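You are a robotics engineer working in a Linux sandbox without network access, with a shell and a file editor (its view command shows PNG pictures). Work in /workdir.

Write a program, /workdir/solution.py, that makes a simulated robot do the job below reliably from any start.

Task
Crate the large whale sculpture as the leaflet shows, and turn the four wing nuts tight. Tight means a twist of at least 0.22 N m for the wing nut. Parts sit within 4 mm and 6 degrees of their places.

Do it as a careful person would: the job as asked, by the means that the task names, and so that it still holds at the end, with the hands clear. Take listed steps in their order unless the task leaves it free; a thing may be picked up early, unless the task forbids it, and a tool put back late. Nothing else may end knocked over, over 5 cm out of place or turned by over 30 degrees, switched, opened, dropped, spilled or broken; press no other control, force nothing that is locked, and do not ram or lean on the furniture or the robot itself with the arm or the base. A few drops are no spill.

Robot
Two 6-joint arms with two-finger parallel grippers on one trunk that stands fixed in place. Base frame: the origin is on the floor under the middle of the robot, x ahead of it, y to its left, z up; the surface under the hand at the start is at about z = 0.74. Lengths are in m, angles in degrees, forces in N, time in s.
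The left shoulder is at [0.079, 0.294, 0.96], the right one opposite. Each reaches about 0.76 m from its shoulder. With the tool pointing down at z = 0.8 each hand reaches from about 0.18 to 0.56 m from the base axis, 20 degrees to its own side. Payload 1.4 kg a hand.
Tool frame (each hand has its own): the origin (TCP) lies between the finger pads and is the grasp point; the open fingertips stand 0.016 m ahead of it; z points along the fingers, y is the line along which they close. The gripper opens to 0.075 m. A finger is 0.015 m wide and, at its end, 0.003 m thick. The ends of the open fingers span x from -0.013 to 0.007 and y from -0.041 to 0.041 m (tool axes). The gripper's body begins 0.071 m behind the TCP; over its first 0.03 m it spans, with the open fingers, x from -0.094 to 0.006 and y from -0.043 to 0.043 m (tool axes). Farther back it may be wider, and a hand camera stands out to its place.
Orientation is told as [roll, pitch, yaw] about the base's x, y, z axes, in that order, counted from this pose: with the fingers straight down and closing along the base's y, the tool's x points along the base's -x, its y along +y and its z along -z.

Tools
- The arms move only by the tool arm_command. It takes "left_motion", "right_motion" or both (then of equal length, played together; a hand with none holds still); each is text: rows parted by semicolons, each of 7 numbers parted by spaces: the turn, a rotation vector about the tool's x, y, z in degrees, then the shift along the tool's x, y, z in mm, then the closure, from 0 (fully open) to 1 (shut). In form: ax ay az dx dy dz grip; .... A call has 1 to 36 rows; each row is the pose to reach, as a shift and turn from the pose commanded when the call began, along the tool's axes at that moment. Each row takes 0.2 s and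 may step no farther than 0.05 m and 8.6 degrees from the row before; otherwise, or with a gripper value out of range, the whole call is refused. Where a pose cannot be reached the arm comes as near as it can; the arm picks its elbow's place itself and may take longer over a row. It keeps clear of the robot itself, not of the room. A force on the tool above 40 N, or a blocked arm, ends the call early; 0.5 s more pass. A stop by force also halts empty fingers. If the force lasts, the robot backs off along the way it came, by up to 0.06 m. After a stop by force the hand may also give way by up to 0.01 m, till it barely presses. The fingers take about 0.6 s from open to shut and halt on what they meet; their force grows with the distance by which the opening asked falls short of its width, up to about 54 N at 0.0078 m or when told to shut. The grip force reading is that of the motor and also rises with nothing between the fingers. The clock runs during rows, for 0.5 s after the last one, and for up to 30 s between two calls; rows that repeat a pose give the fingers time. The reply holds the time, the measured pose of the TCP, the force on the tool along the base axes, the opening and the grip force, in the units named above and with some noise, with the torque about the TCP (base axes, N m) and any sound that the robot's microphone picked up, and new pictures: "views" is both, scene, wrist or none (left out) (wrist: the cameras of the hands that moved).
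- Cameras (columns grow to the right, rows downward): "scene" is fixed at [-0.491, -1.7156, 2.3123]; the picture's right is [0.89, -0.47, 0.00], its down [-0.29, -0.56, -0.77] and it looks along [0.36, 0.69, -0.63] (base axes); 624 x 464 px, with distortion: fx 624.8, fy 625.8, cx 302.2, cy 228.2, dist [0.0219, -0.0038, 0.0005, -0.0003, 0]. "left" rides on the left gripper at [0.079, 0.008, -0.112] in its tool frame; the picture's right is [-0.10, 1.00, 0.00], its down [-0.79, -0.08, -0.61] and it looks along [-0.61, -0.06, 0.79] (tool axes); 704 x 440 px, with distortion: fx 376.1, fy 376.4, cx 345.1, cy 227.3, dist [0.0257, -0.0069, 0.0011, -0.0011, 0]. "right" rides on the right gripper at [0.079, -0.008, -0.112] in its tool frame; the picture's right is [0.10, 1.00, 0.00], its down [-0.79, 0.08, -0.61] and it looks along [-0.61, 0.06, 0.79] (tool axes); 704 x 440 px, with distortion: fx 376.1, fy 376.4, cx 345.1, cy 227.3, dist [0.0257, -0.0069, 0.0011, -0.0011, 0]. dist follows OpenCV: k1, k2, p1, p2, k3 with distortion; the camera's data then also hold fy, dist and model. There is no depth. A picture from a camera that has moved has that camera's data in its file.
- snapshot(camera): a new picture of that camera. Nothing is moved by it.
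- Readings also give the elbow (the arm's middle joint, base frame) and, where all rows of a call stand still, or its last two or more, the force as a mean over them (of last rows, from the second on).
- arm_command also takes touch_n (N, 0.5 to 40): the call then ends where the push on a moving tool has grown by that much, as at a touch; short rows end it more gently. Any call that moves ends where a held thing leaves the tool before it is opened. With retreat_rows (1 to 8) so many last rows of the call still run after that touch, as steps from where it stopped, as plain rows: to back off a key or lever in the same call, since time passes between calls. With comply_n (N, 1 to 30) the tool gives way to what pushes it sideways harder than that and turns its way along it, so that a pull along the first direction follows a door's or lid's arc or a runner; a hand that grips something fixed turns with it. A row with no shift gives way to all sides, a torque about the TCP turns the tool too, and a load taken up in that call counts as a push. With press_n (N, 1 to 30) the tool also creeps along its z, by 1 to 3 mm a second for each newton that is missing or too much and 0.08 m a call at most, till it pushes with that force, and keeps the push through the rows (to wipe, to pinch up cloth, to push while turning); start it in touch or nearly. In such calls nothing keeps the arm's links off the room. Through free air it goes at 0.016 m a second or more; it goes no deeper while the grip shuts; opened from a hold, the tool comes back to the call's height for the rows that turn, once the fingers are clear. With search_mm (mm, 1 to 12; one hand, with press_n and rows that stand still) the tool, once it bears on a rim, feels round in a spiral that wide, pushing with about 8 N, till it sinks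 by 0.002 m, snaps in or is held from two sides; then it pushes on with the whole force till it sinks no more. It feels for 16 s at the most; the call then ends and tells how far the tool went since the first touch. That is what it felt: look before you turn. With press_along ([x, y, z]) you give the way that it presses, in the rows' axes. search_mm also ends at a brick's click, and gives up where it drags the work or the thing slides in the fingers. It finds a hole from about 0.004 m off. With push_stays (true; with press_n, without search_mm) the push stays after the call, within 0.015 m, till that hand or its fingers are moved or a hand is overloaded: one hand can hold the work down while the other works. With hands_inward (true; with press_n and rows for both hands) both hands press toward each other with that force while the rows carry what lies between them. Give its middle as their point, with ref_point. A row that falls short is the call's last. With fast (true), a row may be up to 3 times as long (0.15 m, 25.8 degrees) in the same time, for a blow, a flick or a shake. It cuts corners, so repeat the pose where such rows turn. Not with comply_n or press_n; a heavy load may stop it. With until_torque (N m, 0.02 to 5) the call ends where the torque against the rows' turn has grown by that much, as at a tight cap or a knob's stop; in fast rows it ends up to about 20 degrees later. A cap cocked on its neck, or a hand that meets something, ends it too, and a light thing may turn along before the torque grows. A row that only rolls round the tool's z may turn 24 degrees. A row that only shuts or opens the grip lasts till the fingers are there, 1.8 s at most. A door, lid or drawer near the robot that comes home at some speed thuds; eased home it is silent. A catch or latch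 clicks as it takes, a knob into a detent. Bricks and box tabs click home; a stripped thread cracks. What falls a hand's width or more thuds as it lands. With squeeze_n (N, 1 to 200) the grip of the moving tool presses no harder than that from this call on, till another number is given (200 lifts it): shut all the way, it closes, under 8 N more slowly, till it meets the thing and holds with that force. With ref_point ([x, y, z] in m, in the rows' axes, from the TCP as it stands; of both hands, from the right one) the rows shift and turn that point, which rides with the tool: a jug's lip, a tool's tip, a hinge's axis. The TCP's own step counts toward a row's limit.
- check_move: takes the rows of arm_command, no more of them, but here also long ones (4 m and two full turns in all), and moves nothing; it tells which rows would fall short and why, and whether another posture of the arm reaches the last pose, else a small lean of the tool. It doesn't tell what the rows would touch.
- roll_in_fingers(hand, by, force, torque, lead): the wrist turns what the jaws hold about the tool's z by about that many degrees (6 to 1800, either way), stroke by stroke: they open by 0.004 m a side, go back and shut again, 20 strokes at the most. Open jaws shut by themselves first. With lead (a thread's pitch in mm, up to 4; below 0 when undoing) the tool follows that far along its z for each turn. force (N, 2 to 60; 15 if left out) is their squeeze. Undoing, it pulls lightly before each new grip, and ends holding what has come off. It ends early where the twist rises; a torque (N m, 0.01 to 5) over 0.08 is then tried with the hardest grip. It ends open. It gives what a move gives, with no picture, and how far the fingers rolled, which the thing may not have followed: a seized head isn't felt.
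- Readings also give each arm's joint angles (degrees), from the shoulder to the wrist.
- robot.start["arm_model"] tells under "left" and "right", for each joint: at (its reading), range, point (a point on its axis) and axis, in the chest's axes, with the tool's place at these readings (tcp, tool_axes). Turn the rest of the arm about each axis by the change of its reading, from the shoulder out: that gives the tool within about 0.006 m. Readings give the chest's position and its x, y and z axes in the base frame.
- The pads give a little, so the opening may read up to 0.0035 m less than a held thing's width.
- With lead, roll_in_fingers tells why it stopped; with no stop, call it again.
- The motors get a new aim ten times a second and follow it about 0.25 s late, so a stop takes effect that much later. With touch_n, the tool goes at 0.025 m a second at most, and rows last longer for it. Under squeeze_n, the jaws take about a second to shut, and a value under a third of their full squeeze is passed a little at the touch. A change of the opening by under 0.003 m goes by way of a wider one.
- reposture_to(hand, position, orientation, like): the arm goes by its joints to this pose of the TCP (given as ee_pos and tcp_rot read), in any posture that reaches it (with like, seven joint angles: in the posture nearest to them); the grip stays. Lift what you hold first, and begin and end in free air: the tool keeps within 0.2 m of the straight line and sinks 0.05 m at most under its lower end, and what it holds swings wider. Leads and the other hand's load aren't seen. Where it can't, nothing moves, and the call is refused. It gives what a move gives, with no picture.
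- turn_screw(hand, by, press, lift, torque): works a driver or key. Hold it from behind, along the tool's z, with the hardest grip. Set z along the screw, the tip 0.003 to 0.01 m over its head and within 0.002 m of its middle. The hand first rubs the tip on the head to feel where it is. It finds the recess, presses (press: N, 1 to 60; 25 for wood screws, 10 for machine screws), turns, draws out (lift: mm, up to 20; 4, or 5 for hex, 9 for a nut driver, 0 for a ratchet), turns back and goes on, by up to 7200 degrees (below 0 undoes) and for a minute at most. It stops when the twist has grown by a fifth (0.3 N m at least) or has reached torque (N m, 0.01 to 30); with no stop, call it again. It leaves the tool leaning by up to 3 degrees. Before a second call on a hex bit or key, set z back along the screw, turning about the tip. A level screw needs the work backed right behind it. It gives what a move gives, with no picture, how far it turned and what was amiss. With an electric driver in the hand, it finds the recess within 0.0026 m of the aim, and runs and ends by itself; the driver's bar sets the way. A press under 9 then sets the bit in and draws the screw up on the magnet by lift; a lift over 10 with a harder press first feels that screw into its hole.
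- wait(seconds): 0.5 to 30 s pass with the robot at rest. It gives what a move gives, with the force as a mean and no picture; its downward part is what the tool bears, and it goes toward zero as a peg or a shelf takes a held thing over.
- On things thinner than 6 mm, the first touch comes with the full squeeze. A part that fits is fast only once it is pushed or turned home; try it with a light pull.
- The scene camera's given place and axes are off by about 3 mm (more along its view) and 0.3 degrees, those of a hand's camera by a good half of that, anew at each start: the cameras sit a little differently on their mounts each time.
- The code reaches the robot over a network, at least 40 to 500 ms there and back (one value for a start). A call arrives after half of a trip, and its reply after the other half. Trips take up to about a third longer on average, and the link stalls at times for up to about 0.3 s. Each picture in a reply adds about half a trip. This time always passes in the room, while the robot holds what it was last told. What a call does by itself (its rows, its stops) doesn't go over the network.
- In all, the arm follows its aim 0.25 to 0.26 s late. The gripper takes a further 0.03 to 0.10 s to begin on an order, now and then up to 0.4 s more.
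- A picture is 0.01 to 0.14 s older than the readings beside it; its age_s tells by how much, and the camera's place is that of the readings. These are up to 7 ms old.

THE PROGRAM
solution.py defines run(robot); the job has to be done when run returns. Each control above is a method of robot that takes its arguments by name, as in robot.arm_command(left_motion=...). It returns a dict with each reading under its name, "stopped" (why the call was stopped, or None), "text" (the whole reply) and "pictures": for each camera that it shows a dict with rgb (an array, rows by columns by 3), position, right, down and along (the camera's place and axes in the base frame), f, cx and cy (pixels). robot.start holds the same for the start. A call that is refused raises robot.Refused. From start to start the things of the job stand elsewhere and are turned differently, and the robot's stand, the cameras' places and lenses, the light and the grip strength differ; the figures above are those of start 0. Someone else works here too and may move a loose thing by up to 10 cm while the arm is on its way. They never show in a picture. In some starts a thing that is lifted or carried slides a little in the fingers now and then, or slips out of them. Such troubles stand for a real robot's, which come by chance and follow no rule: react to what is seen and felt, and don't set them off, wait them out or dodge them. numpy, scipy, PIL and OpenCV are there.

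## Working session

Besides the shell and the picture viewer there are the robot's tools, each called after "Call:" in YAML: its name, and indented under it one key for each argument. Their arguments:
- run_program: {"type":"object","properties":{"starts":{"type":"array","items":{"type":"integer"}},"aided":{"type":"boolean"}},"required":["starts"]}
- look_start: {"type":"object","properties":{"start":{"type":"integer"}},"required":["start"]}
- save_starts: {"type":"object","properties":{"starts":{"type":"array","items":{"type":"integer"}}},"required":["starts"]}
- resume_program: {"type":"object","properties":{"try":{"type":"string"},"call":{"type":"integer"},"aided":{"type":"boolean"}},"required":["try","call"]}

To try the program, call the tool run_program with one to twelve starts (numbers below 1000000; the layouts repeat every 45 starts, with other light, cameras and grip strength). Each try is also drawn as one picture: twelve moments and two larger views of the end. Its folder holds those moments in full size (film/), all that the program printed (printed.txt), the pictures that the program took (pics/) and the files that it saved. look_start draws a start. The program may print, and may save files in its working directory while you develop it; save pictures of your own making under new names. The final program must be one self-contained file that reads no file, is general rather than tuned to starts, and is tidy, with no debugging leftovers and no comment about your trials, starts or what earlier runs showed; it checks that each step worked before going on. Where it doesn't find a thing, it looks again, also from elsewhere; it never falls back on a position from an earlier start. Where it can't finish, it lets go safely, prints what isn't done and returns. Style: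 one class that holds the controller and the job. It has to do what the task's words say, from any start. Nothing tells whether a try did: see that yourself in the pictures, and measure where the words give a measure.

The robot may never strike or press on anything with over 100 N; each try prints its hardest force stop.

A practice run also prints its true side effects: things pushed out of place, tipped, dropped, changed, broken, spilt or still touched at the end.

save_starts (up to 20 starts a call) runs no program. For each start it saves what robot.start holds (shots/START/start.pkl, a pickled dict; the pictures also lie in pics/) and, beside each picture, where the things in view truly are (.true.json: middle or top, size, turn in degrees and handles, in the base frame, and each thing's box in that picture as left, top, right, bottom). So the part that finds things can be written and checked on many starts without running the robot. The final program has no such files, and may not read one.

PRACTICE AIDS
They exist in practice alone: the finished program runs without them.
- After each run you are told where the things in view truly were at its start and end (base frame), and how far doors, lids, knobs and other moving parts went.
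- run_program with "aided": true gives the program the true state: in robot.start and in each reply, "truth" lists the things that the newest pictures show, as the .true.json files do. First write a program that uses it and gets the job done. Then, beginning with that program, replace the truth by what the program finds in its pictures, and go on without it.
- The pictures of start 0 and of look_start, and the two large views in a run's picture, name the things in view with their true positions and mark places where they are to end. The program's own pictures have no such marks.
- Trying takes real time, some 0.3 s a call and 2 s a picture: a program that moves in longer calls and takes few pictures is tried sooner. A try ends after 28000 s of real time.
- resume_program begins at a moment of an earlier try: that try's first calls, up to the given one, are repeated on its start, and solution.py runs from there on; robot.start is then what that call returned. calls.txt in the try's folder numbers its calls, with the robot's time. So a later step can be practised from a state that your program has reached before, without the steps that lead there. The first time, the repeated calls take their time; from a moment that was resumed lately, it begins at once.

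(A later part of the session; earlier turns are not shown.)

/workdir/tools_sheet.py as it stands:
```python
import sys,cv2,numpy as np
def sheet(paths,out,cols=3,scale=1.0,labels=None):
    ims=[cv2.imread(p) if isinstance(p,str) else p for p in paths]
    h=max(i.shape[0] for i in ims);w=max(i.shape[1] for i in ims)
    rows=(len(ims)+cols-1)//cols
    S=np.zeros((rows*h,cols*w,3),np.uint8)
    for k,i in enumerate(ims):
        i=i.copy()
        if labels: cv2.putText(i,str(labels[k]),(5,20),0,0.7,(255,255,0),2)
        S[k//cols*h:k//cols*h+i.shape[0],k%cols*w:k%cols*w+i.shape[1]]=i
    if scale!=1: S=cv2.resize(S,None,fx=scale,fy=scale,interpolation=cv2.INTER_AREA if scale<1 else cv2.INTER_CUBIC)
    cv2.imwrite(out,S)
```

```bash
cd /workdir; cat > explib.py <<'E'
import numpy as np, pickle, time, os
from scipy.spatial.transform import Rotation as Rot
R0=np.diag([-1.,1.,-1.])
def rpy(r,p,y): return Rot.from_euler('xyz',[r,p,y],degrees=True).as_matrix()@R0
class X:
    def __init__(s,robot):
        s.r=robot; s.last=robot.start; s.log=[]
        s.cmd={h:(np.array(s.last[h+'_ee_pos']),rpy(*s.last[h+'_tcp_rot'])) for h in('left','right')}
        s.g={'left':0.,'right':0.}
    def keep(s,tag,o):
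        s.last=o
        s.log.append((tag,{k:v for k,v in o.items()},dict(s.cmd)))
    def go(s,h,p,R=None,g=None,step=0.04,hold=0,tag='',**kw):
        p0,Ra=s.cmd[h]; p=np.array(p,float)
        if R is None: R=Ra
        if g is not None: s.g[h]=g
        d=Ra.T@(p-p0); w=Rot.from_matrix(Ra.T@R).as_rotvec(degrees=True)
        n=max(1,int(np.ceil(max(np.linalg.norm(d)/step,np.linalg.norm(w)/8))))
        rows=[np.r_[w*k/n,d*1000*k/n,s.g[h]] for k in list(range(1,n+1))+[n]*hold]
        o=s.r.arm_command(**{h+'_motion':';'.join(' '.join('%.3f'%v for v in r) for r in rows)},**kw)
        s.cmd[h]=(p,R); s.keep(tag,o)
        print(tag,h,'cmd',p.round(4),'got',o[h+'_ee_pos'],o[h+'_tcp_rot'],'F',o[h+'_wrist_force'],'q',o[h+'_joint angles'],o['stopped'],o['clock'])
        return o
    def save(s): pickle.dump(s.log,open('log.pkl','wb'))
E
cat > solution.py <<'E'
import os,sys,time
print(os.getcwd(), os.listdir('.'), os.cpu_count())
sys.path.insert(0,'/workdir')
from explib import *
def run(robot):
    print(dir(robot))
    x=X(robot)
    t=time.time()
    x.go('left',[0.33,0.35,1.0],rpy(0,0,0))
    o=x.go('right',[0.45,-0.12,1.0],rpy(0,-55,10),views='wrist')
    print(o['text']); print(o.keys())
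    for y in (-0.2,-0.1,0.0,0.1):
        for z in (1.0,0.92):
            o=x.go('right',[0.62,y,z],rpy(0,-60,0),views='wrist',hold=2)
    print(time.time()-t)
    print(robot.check_move(right_motion='0 0 0 0 0 400 0'))
    x.save()
E
```

```text
(no output)
```

Call:
run_program:
  starts: [7]

```text
start 7: the program ran to its end; ended at 19 s after 11 calls; force stops 0; side effects: none; picture: runs/005_start7/film.png
truly, at the start (base frame, m): foam cradle middle [0.586, 0.155, 0.758], turned 105.0 degrees; foam cradle middle [0.623, -0.034, 0.758], turned -82.0 degrees; large whale sculpture middle [0.628, 0.326, 0.761], turned -22.0 degrees; corner post middle [0.503, -0.21, 0.787], turned -33.0 degrees; corner post middle [0.306, -0.102, 0.787], turned -180.0 degrees; corner post middle [0.609, -0.173, 0.787], turned -91.0 degrees; corner post middle [0.584, -0.236, 0.787], turned -9.0 degrees; long slat middle [0.382, 0.284, 0.768], turned -2.0 degrees; long slat middle [0.381, 0.25, 0.768], turned -2.0 degrees; long slat middle [0.38, 0.216, 0.768], turned -2.0 degrees; long slat middle [0.379, 0.182, 0.768], turned -2.0 degrees; short slat middle [0.345, 0.487, 0.768], turned 6.0 degrees; short slat middle [0.349, 0.454, 0.768], turned 6.0 degrees; short slat middle [0.352, 0.42, 0.768], turned 6.0 degrees; short slat middle [0.356, 0.386, 0.768], turned 6.0 degrees; crate lid middle [0.527, -0.43, 0.756], turned 104.0 degrees
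truly, at the end (base frame, m): foam cradle middle [0.586, 0.155, 0.758], turned 105.0 degrees; foam cradle middle [0.623, -0.034, 0.758], turned -82.0 degrees; large whale sculpture middle [0.628, 0.326, 0.761], turned -22.0 degrees; corner post middle [0.503, -0.21, 0.787], turned -33.0 degrees; corner post middle [0.306, -0.102, 0.787], turned -180.0 degrees; corner post middle [0.609, -0.173, 0.787], turned -91.0 degrees; corner post middle [0.584, -0.236, 0.787], turned -9.0 degrees; long slat middle [0.382, 0.284, 0.768], turned -2.0 degrees; long slat middle [0.381, 0.25, 0.768], turned -2.0 degrees; long slat middle [0.38, 0.216, 0.768], turned -2.0 degrees; long slat middle [0.379, 0.182, 0.768], turned -2.0 degrees; short slat middle [0.345, 0.487, 0.768], turned 6.0 degrees; short slat middle [0.349, 0.454, 0.768], turned 6.0 degrees; short slat middle [0.352, 0.42, 0.768], turned 6.0 degrees; short slat middle [0.356, 0.386, 0.768], turned 6.0 degrees; crate lid middle [0.527, -0.43, 0.756], turned 104.0 degrees
ft_elbow: [0.1259, 0.309, 1.2203]
right_ee_pos: [0.4482, -0.1208, 1.0012]
right_tcp_rot: [0.0, -54.7, 10.0]
right_wrist_force: [1.6, 0.1, 0.7]
right_torque: [-0.01, 0.07, 0.02]
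right_gripper_width: 0.075
right_grip_force: 0.0
right_joint angles: [29.8, -1.1, 0.0, 115.4, 12.6, 106.1, 11.8]
right_elbow: [0.0711, -0.2929, 1.2234]
right joints allow a turn about the tool's z of: [110.0, -130.0]
chest position: [0.0, 0.0, 0.9601]
chest axes: [[1.0, 0.0, 0.0], [0.0, 1.0, 0.0], [0.0, 0.0, 1.0]]
dict_keys(['stopped', 'text', 'clock', 'left_ee_pos', 'left_tcp_rot', 'left_wrist_force', 'left_torque', 'left_gripper_width', 'left_grip_force', 'left_joint angles', 'left_elbow', 'right_ee_pos', 'right_tcp_rot', 'right_wrist_force', 'right_torque', 'right_gripper_width', 'right_grip_force', 'right_joint angles', 'right_elbow', "right joints allow a turn about the tool's z of", 'chest position', 'chest axes', 'pictures'])
 right cmd [ 0.62 -0.2   1.  ] got [0.6195, -0.1962, 1.004] [0.6, -60.6, -0.7] F [-3.1, -0.4, -0.5] q [13.3, 25.7, 0.0, 86.5, 7.9, 101.6, 7.0] None 6.2
 right cmd [ 0.62 -0.2   0.92] got [0.621, -0.1957, 0.9278] [0.6, -60.4, -0.7] F [-0.2, 0.2, 0.0] q [13.4, 30.8, 0.0, 96.6, -7.2, 101.6, 7.0] None 7.8
 right cmd [ 0.62 -0.1   1.  ] got [0.6188, -0.0989, 1.0029] [0.5, -60.2, -0.3] F [-2.5, -0.7, -0.4] q [24.7, 33.5, 0.0, 74.2, 14.4, 111.0, 13.0] None 9.8
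 right cmd [ 0.62 -0.1   0.92] got [0.6214, -0.0977, 0.9267] [0.6, -60.3, -0.4] F [-0.2, 0.9, 1.4] q [24.7, 37.7, 0.0, 85.0, -0.7, 111.0, 13.0] None 11.4
 right cmd [0.62 0.   1.  ] got [0.62, -0.0007, 1.0063] [0.8, -60.6, -0.4] F [-4.0, -3.2, -1.1] q [34.3, 48.4, 0.0, 47.9, 27.8, 118.9, 18.6] None 13.4
 right cmd [0.62 0.   0.92] got [0.6219, 0.0008, 0.9292] [0.9, -60.6, -0.5] F [0.2, 0.6, 0.5] q [34.3, 49.5, 0.0, 63.5, 11.0, 119.0, 18.7] None 15.0
 right cmd [0.62 0.1  1.  ] got [0.6203, 0.0597, 0.9804] [2.2, -61.2, -1.6] F [-2.8, -3.2, -0.1] q [39.3, 66.3, 0.0, 20.1, 38.6, 123.0, 22.1] None 16.5
 right cmd [0.62 0.1  0.92] got [0.6174, 0.0574, 0.8686] [-3.1, -57.9, 3.1] F [6.0, 4.7, 0.1] q [39.3, 65.7, 0.0, 44.3, 19.3, 123.0, 22.0] None 18.1
23.951843976974487
{'stopped': None, 'text': 'right hand would fall short: row 1 (row 1: the arm is stretched; short by 0.363 m and 0.0 degrees; no clear posture reaches the last pose from here)', 'right hand would fall short': 'row 1 (row 1: the arm is stretched; short by 0.363 m and 0.0 degrees; no clear posture reaches the last pose from here)', 'pictures': {}}
```

```bash
cd /workdir; ls -R runs/005_start7; head -12 runs/005_start7/printed.txt; cat runs/005_start7/calls.txt | cut -c1-200; python3 -c "
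from tools_sheet import *
import glob
P=sorted(glob.glob('runs/005_start7/pics/*right.png'))
print(P)
sheet([cv2.imread(p)[::-1,::-1] for p in P[1:10]],'tmp/a.png',3,0.9,[p[-13:] for p in P[1:10]])
"
```

```text
runs/005_start7:
calls.txt
film
film.png
log.pkl
pics
printed.txt
solution.py

runs/005_start7/film:
00_0s.png
01_0s.png
02_6s.png
03_6s.png
04_6s.png
05_11s.png
06_11s.png
07_17s.png
08_17s.png
09_17s.png
10_19s.png
11_19s.png

runs/005_start7/pics:
000_left.json
000_left.png
000_right.json
000_right.png
000_scene.json
000_scene.png
002_right.json
002_right.png
003_right.json
003_right.png
005_right.json
005_right.png
006_right.json
006_right.png
007_right.json
007_right.png
009_right.json
009_right.png
010_right.json
010_right.png
011_right.json
011_right.png
013_right.json
013_right.png
/workdir/runs/005_start7 ['.link', 'solution.py', 'printed.txt', 'pics'] 2
['Refused', '__class__', '__delattr__', '__dict__', '__dir__', '__doc__', '__eq__', '__firstlineno__', '__format__', '__ge__', '__getattr__', '__getattribute__', '__getstate__', '__gt__', '__hash__', '__init__', '__init_subclass__', '__le__', '__lt__', '__module__', '__ne__', '__new__', '__reduce__', '__reduce_ex__', '__repr__', '__setattr__', '__sizeof__', '__static_attributes__', '__str__', '__subclasshook__', '__weakref__', '_answer', '_n', 'start']
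 left cmd [0.33 0.35 1.  ] got [0.328, 0.3508, 0.9975] [0.4, 0.3, 0.3] F [-1.4, -0.6, -2.0] q [-9.1, 10.0, 0.0, 89.8, 80.5, 90.4, -8.8] None 1.4
 right cmd [ 0.45 -0.12  1.  ] got [0.4482, -0.1208, 1.0012] [0.0, -54.7, 10.0] F [1.6, 0.1, 0.7] q [29.8, -1.1, 0.0, 115.4, 12.6, 106.1, 11.8] None 4.0
clock: 4.0
left_ee_pos: [0.3281, 0.3513, 0.9976]
left_tcp_rot: [0.4, 0.3, 0.3]
left_wrist_force: [-0.4, 0.2, 0.4]
left_torque: [0.02, -0.02, 0.0]
left_gripper_width: 0.0751
left_grip_force: 0.0
left_joint angles: [-9.2, 9.9, 0.0, 89.8, 80.5, 90.5, -8.8]
1 1.4 s arm_command
2 4.0 s arm_command
3 6.2 s arm_command
4 7.8 s arm_command
5 9.8 s arm_command
6 11.4 s arm_command
7 13.4 s arm_command
8 15.0 s arm_command
9 16.5 s arm_command
10 18.1 s arm_command
11 18.4 s check_move
['runs/005_start7/pics/000_right.png', 'runs/005_start7/pics/002_right.png', 'runs/005_start7/pics/003_right.png', 'runs/005_start7/pics/005_right.png', 'runs/005_start7/pics/006_right.png', 'runs/005_start7/pics/007_right.png', 'runs/005_start7/pics/009_right.png', 'runs/005_start7/pics/010_right.png', 'runs/005_start7/pics/011_right.png', 'runs/005_start7/pics/013_right.png']
```

View /workdir/tmp/a.png

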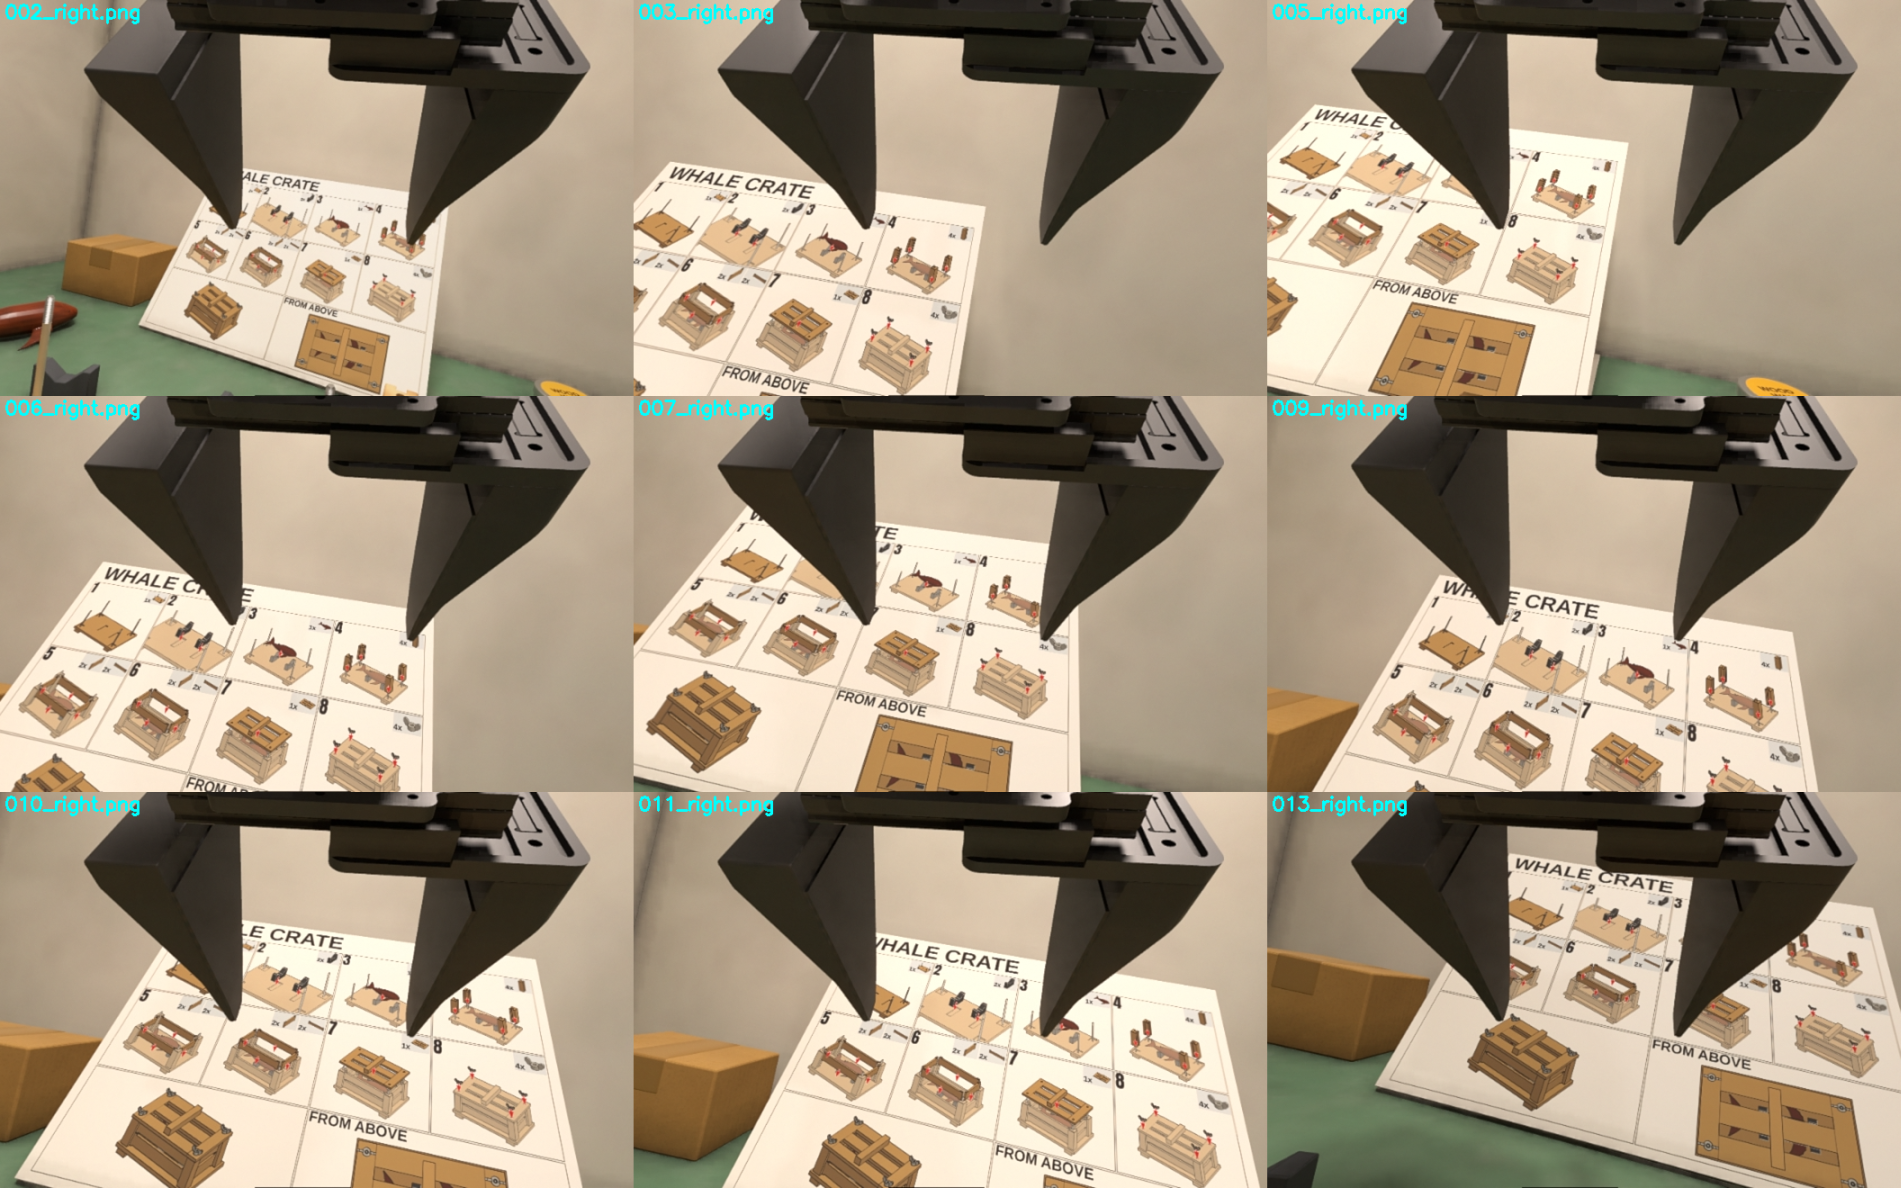

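```bash
cd /workdir; cat > camlib.py <<'E'
import numpy as np, cv2, json, pickle
class Cam:
    def __init__(s,p):
        s.p=np.array(p['position'],float); s.R=np.array([p['right'],p['down'],p['along']],float).T
        u,_,v=np.linalg.svd(s.R); s.R=u@v
        s.K=np.array([[p['f'],0,p['cx']],[0,p.get('fy',p['f']),p['cy']],[0,0,1]]); s.d=np.array(p['dist'],float); s.rgb=p.get('rgb')
    def rays(s,uv):
        n=cv2.undistortPoints(np.array(uv,float).reshape(-1,1,2),s.K,s.d).reshape(-1,2)
        return np.c_[n,np.ones(len(n))]@s.R.T
    def hit(s,uv,z):
        r=s.rays(uv); return s.p+r*((z-s.p[2])/r[:,2])[:,None]
    def proj(s,P):
        c=(np.array(P,float).reshape(-1,3)-s.p)@s.R
        return cv2.projectPoints(c,np.zeros(3),np.zeros(3),s.K,s.d)[0].reshape(-1,2)
def start(i): return pickle.load(open(f'/workdir/shots/{i}/start.pkl','rb'))
E
python3 -c "
from camlib import *
c=Cam(start(1)['pictures']['scene'])
print(c.hit([[358,131],[472,240]],0.74))
c=Cam(start(7)['pictures']['scene'])
print(c.hit([[233,127],[390,134]],0.74))
c=Cam(start(3)['pictures']['scene'])
print(c.hit([[344,155],[481,258]],0.74))
"

```

```text
[[ 0.68442963  0.05102443  0.74      ]
 [ 0.69502202 -0.36476411  0.74      ]]
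[[ 0.74350865  0.20536127  0.74      ]
 [ 0.74347544 -0.21710376  0.74      ]]
[[ 0.67237577 -0.03299345  0.74      ]
 [ 0.66954625 -0.45096446  0.74      ]]
```

```bash
cd /workdir; python3 -c "
from camlib import *
c=Cam(start(3)['pictures']['scene'])
for a in range(10,45,5):
  t=np.radians(a)
  print(a,c.proj([[0.672+0.297*np.sin(t),-0.033,0.74+0.297*np.cos(t)],[0.67+0.297*np.sin(t),-0.451,0.74+0.297*np.cos(t)]]).round().ravel())
"
cat > solution.py <<'E'
import os,sys,time
sys.path.insert(0,'/workdir')
from explib import *
def run(robot):
    x=X(robot)
    x.go('left',[0.33,0.35,1.0],rpy(0,0,0))
    o=x.go('right',[0.45,-0.25,1.0],rpy(0,-50,0))
    t=np.radians(25)
    for h,ys in ((0.235,(-0.09,-0.19,-0.29,-0.39)),(0.14,(-0.39,-0.29,-0.19,-0.09)),(0.06,(-0.14,-0.34))):
        for y in ys:
            P=np.array([0.67+h*np.sin(t),y,0.74+h*np.cos(t)])
            R=rpy(0,-50,0)
            p=P-R@np.array([0.012,0,0.085])
            o=x.go('right',p,R,views='wrist',hold=1)
    x.save()
E
```

```text
10 [370.  34. 543. 128.]
15 [379.  33. 551. 125.]
20 [387.  33. 558. 123.]
25 [394.  34. 564. 123.]
30 [401.  36. 569. 124.]
35 [407.  39. 574. 126.]
40 [413.  43. 577. 129.]
```

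```bash
cd /workdir; sed -i 's/t=np.radians(25)/t=np.radians(30)/' solution.py
```

```text
(no output)
```

Call:
run_program:
  starts: [3]

```text
start 3: the program ran to its end; ended at 20 s after 12 calls; force stops 0; side effects: none; picture: runs/006_start3/film.png
truly, at the start (base frame, m): foam cradle middle [0.573, -0.148, 0.758], turned 25.0 degrees; foam cradle middle [0.555, -0.075, 0.758], turned 59.0 degrees; large whale sculpture middle [0.569, 0.064, 0.761], turned -169.0 degrees; corner post middle [0.287, -0.275, 0.787], turned 153.0 degrees; corner post middle [0.424, -0.353, 0.787], turned -130.0 degrees; corner post middle [0.517, -0.35, 0.787], turned 71.0 degrees; corner post middle [0.241, -0.424, 0.787], turned -150.0 degrees; long slat middle [0.344, 0.138, 0.768], turned 0.0 degrees; long slat middle [0.344, 0.104, 0.768], turned 0.0 degrees; long slat middle [0.344, 0.07, 0.768], turned 0.0 degrees; long slat middle [0.344, 0.036, 0.768], turned 0.0 degrees; short slat middle [0.375, 0.319, 0.768], turned -18.0 degrees; short slat middle [0.365, 0.287, 0.768], turned -18.0 degrees; short slat middle [0.354, 0.255, 0.768], turned -18.0 degrees; short slat middle [0.343, 0.223, 0.768], turned -18.0 degrees; crate lid middle [0.485, -0.54, 0.756], turned 2.0 degrees
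truly, at the end (base frame, m): foam cradle middle [0.573, -0.148, 0.758], turned 25.0 degrees; foam cradle middle [0.555, -0.075, 0.758], turned 59.0 degrees; large whale sculpture middle [0.569, 0.064, 0.761], turned -169.0 degrees; corner post middle [0.287, -0.275, 0.787], turned 153.0 degrees; corner post middle [0.424, -0.353, 0.787], turned -130.0 degrees; corner post middle [0.517, -0.35, 0.787], turned 71.0 degrees; corner post middle [0.241, -0.424, 0.787], turned -150.0 degrees; long slat middle [0.344, 0.138, 0.768], turned 0.0 degrees; long slat middle [0.344, 0.104, 0.768], turned 0.0 degrees; long slat middle [0.344, 0.07, 0.768], turned 0.0 degrees; long slat middle [0.344, 0.036, 0.768], turned 0.0 degrees; short slat middle [0.375, 0.319, 0.768], turned -18.0 degrees; short slat middle [0.365, 0.287, 0.768], turned -18.0 degrees; short slat middle [0.354, 0.255, 0.768], turned -18.0 degrees; short slat middle [0.343, 0.223, 0.768], turned -18.0 degrees; crate lid middle [0.485, -0.54, 0.756], turned 2.0 degrees
 left cmd [0.33 0.35 1.  ] got [0.3283, 0.349, 0.9998] [0.4, -0.2, 0.2] F [-3.2, -1.3, -1.5] q [-8.8, 9.5, 0.0, 89.8, 80.5, 90.3, -8.6] None 2.2
 right cmd [ 0.45 -0.25  1.  ] got [0.4505, -0.2482, 1.0002] [0.1, -49.6, -0.3] F [2.2, -0.1, 1.0] q [10.1, -6.3, 0.0, 117.4, 19.7, 97.8, 6.8] None 4.2
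 right cmd [ 0.7301 -0.09    1.0073] got [0.664, -0.1286, 1.0018] [-0.3, -49.4, 0.4] F [-1.2, -0.5, -0.6] q [18.7, 60.3, 0.0, 19.5, 52.3, 104.0, 12.1] None 6.2
 right cmd [ 0.7301 -0.19    1.0073] got [0.6654, -0.2273, 1.0003] [-0.1, -49.9, -0.6] F [-3.8, -0.1, -2.2] q [8.3, 45.1, 0.0, 48.8, 36.5, 96.9, 5.8] None 7.6
 right cmd [ 0.7301 -0.29    1.0073] got [0.6641, -0.3286, 0.9976] [0.0, -49.0, -0.7] F [0.7, -0.3, -0.7] q [-3.1, 43.9, 0.0, 51.2, 35.9, 88.2, -1.6] None 9.0
 right cmd [ 0.7301 -0.39    1.0073] got [0.6638, -0.4277, 1.0091] [-0.2, -50.2, -0.5] F [-3.1, 0.4, -1.0] q [-14.1, 49.2, 0.0, 39.6, 41.8, 79.8, -8.7] None 10.4
 right cmd [ 0.6826 -0.39    0.9251] got [0.6164, -0.4263, 0.9142] [0.3, -48.9, -0.8] F [2.4, -0.2, -0.2] q [-15.3, 36.8, 0.0, 81.9, 13.4, 78.8, -9.7] None 11.9
 right cmd [ 0.6826 -0.29    0.9251] got [0.6174, -0.3263, 0.9178] [0.1, -49.1, 0.3] F [2.5, 0.4, 1.0] q [-3.4, 33.1, 0.0, 87.4, 10.5, 87.1, -2.4] None 13.3
 right cmd [ 0.6826 -0.19    0.9251] got [0.6147, -0.2255, 0.9206] [-0.1, -49.6, 0.4] F [0.3, 0.8, -0.6] q [9.2, 33.2, 0.0, 86.9, 10.6, 96.7, 5.7] None 14.7
 right cmd [ 0.6826 -0.09    0.9251] got [0.6164, -0.1253, 0.9259] [0.3, -50.3, 0.2] F [-4.0, -0.7, -0.7] q [20.8, 38.9, 0.0, 76.3, 16.3, 105.5, 13.5] None 16.2
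 right cmd [ 0.6426 -0.14    0.8558] got [0.5762, -0.1758, 0.8493] [-0.3, -49.4, -0.3] F [3.1, 1.0, -0.5] q [16.7, 34.7, 0.0, 101.9, -4.6, 103.2, 11.3] None 17.6
 right cmd [ 0.6426 -0.34    0.8558] got [0.5788, -0.3762, 0.859] [-0.3, -50.7, -0.4] F [-2.5, 1.2, 0.2] q [-10.1, 31.5, 0.0, 105.9, -7.7, 82.8, -6.2] None 19.4
```

```bash
cd /workdir; python3 -c "
from tools_sheet import *
import glob
P=sorted(glob.glob('runs/006_start3/pics/*right.png'))
print(P)
sheet([cv2.imread(p)[::-1,::-1][180:] for p in P[5:9]]+[cv2.imread(p)[::-1,::-1][180:] for p in P[9:11]],'tmp/a.png',2,1.4)
"
```

```text
['runs/006_start3/pics/000_right.png', 'runs/006_start3/pics/003_right.png', 'runs/006_start3/pics/005_right.png', 'runs/006_start3/pics/006_right.png', 'runs/006_start3/pics/007_right.png', 'runs/006_start3/pics/008_right.png', 'runs/006_start3/pics/010_right.png', 'runs/006_start3/pics/011_right.png', 'runs/006_start3/pics/012_right.png', 'runs/006_start3/pics/013_right.png', 'runs/006_start3/pics/015_right.png']
```

View /workdir/tmp/a.png

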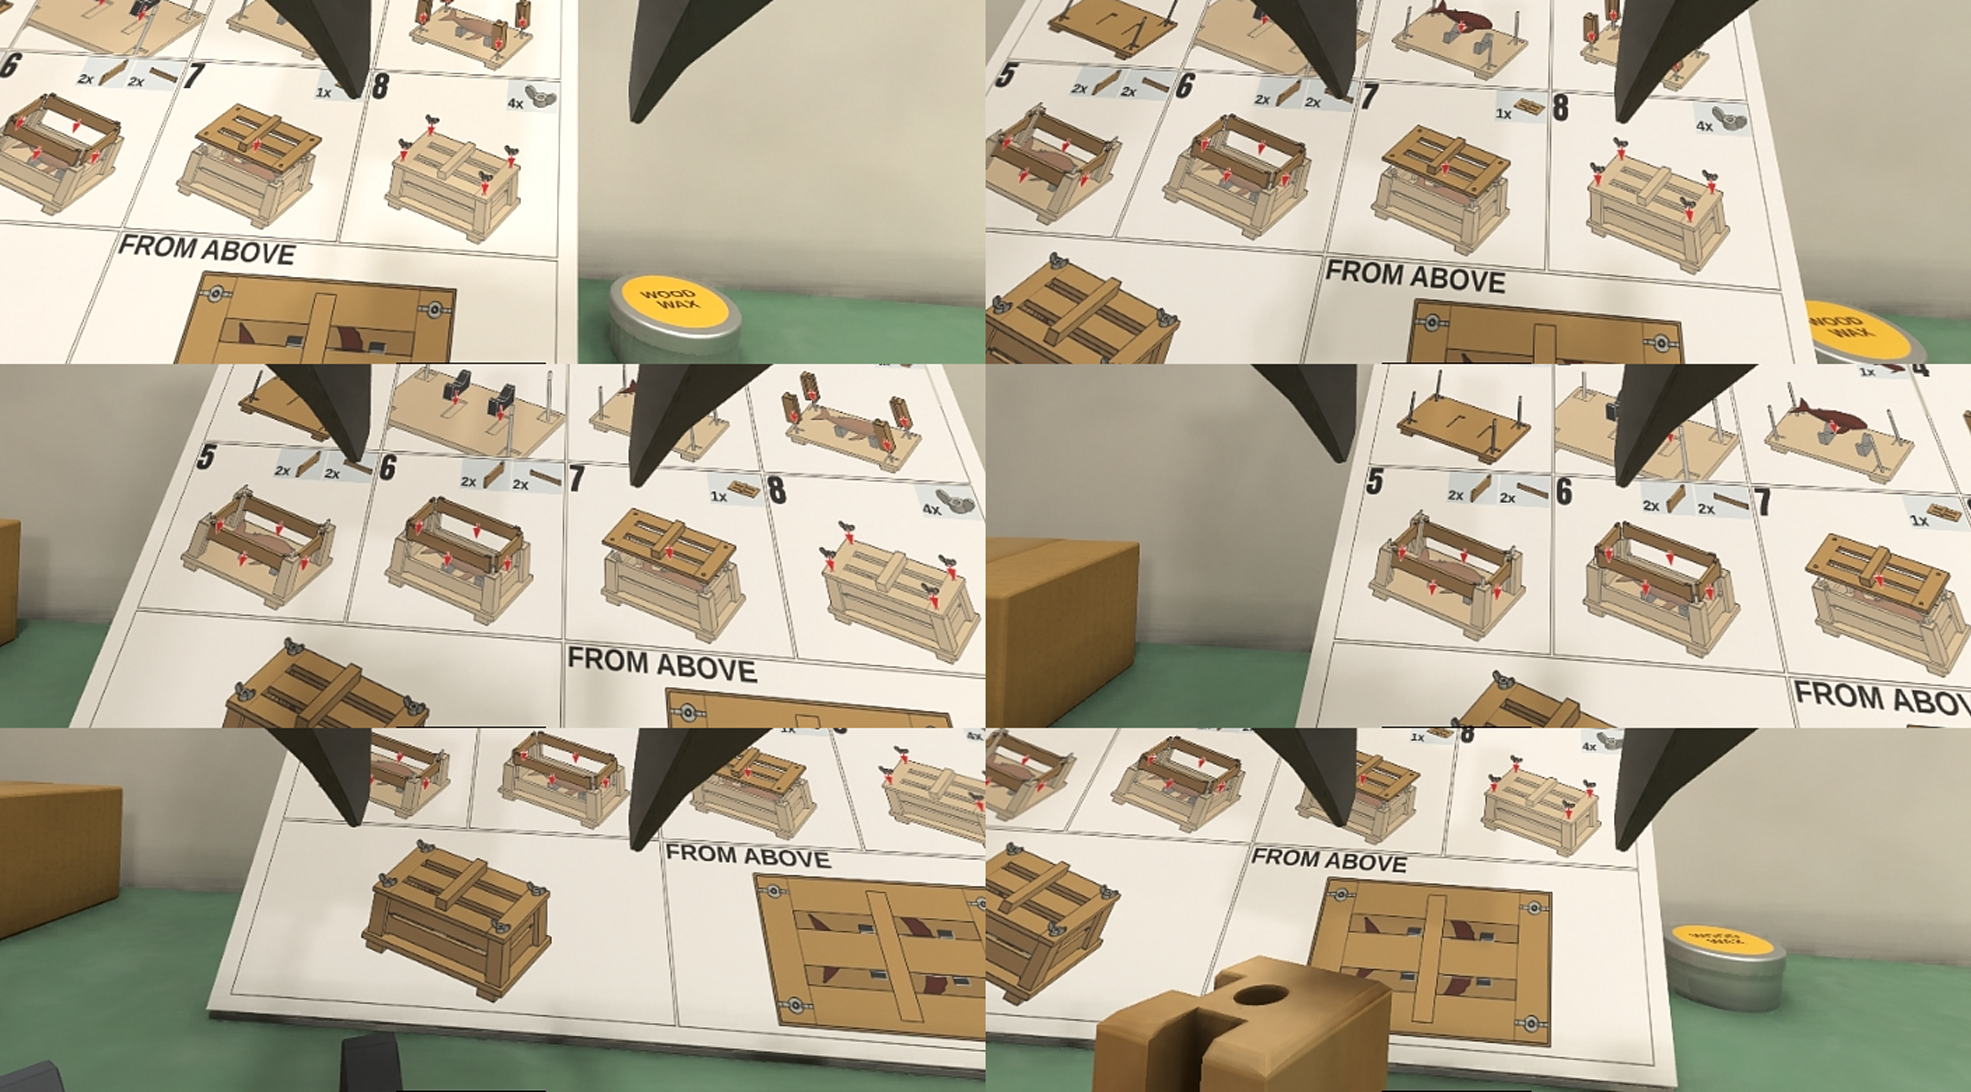

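```bash
cd /workdir; cat > t_top.py <<'E'
from camlib import *
from tools_sheet import *
import sys
def top(i,z=0.76,res=0.0025):
    c=Cam(start(i)['pictures']['scene'])
    xs=np.arange(0.85,0.1,-res); ys=np.arange(0.62,-0.78,-res)
    X,Y=np.meshgrid(xs,ys,indexing='ij')
    uv=c.proj(np.c_[X.ravel(),Y.ravel(),np.full(X.size,z)]).reshape(*X.shape,2).astype(np.float32)
    im=cv2.remap(c.rgb[...,::-1].copy(),uv[...,0],uv[...,1],cv2.INTER_CUBIC)
    f=lambda x,y:(int((0.62-y)/res),int((0.85-x)/res))
    for y in(0.3,-0.3): cv2.circle(im,f(0.06,y),int(0.5/res),(0,255,255),1)
    for x in np.arange(0.2,0.81,0.1): cv2.line(im,f(x,0.02),f(x,-0.02),(255,255,0),1)
    return im
for k,ids in enumerate([range(0,15),range(15,30),range(30,45)]):
    sheet([top(i) for i in ids],f'tmp/top{k}.png',3,1,list(ids))
E
python3 t_top.py
```

```text
(no output)
```

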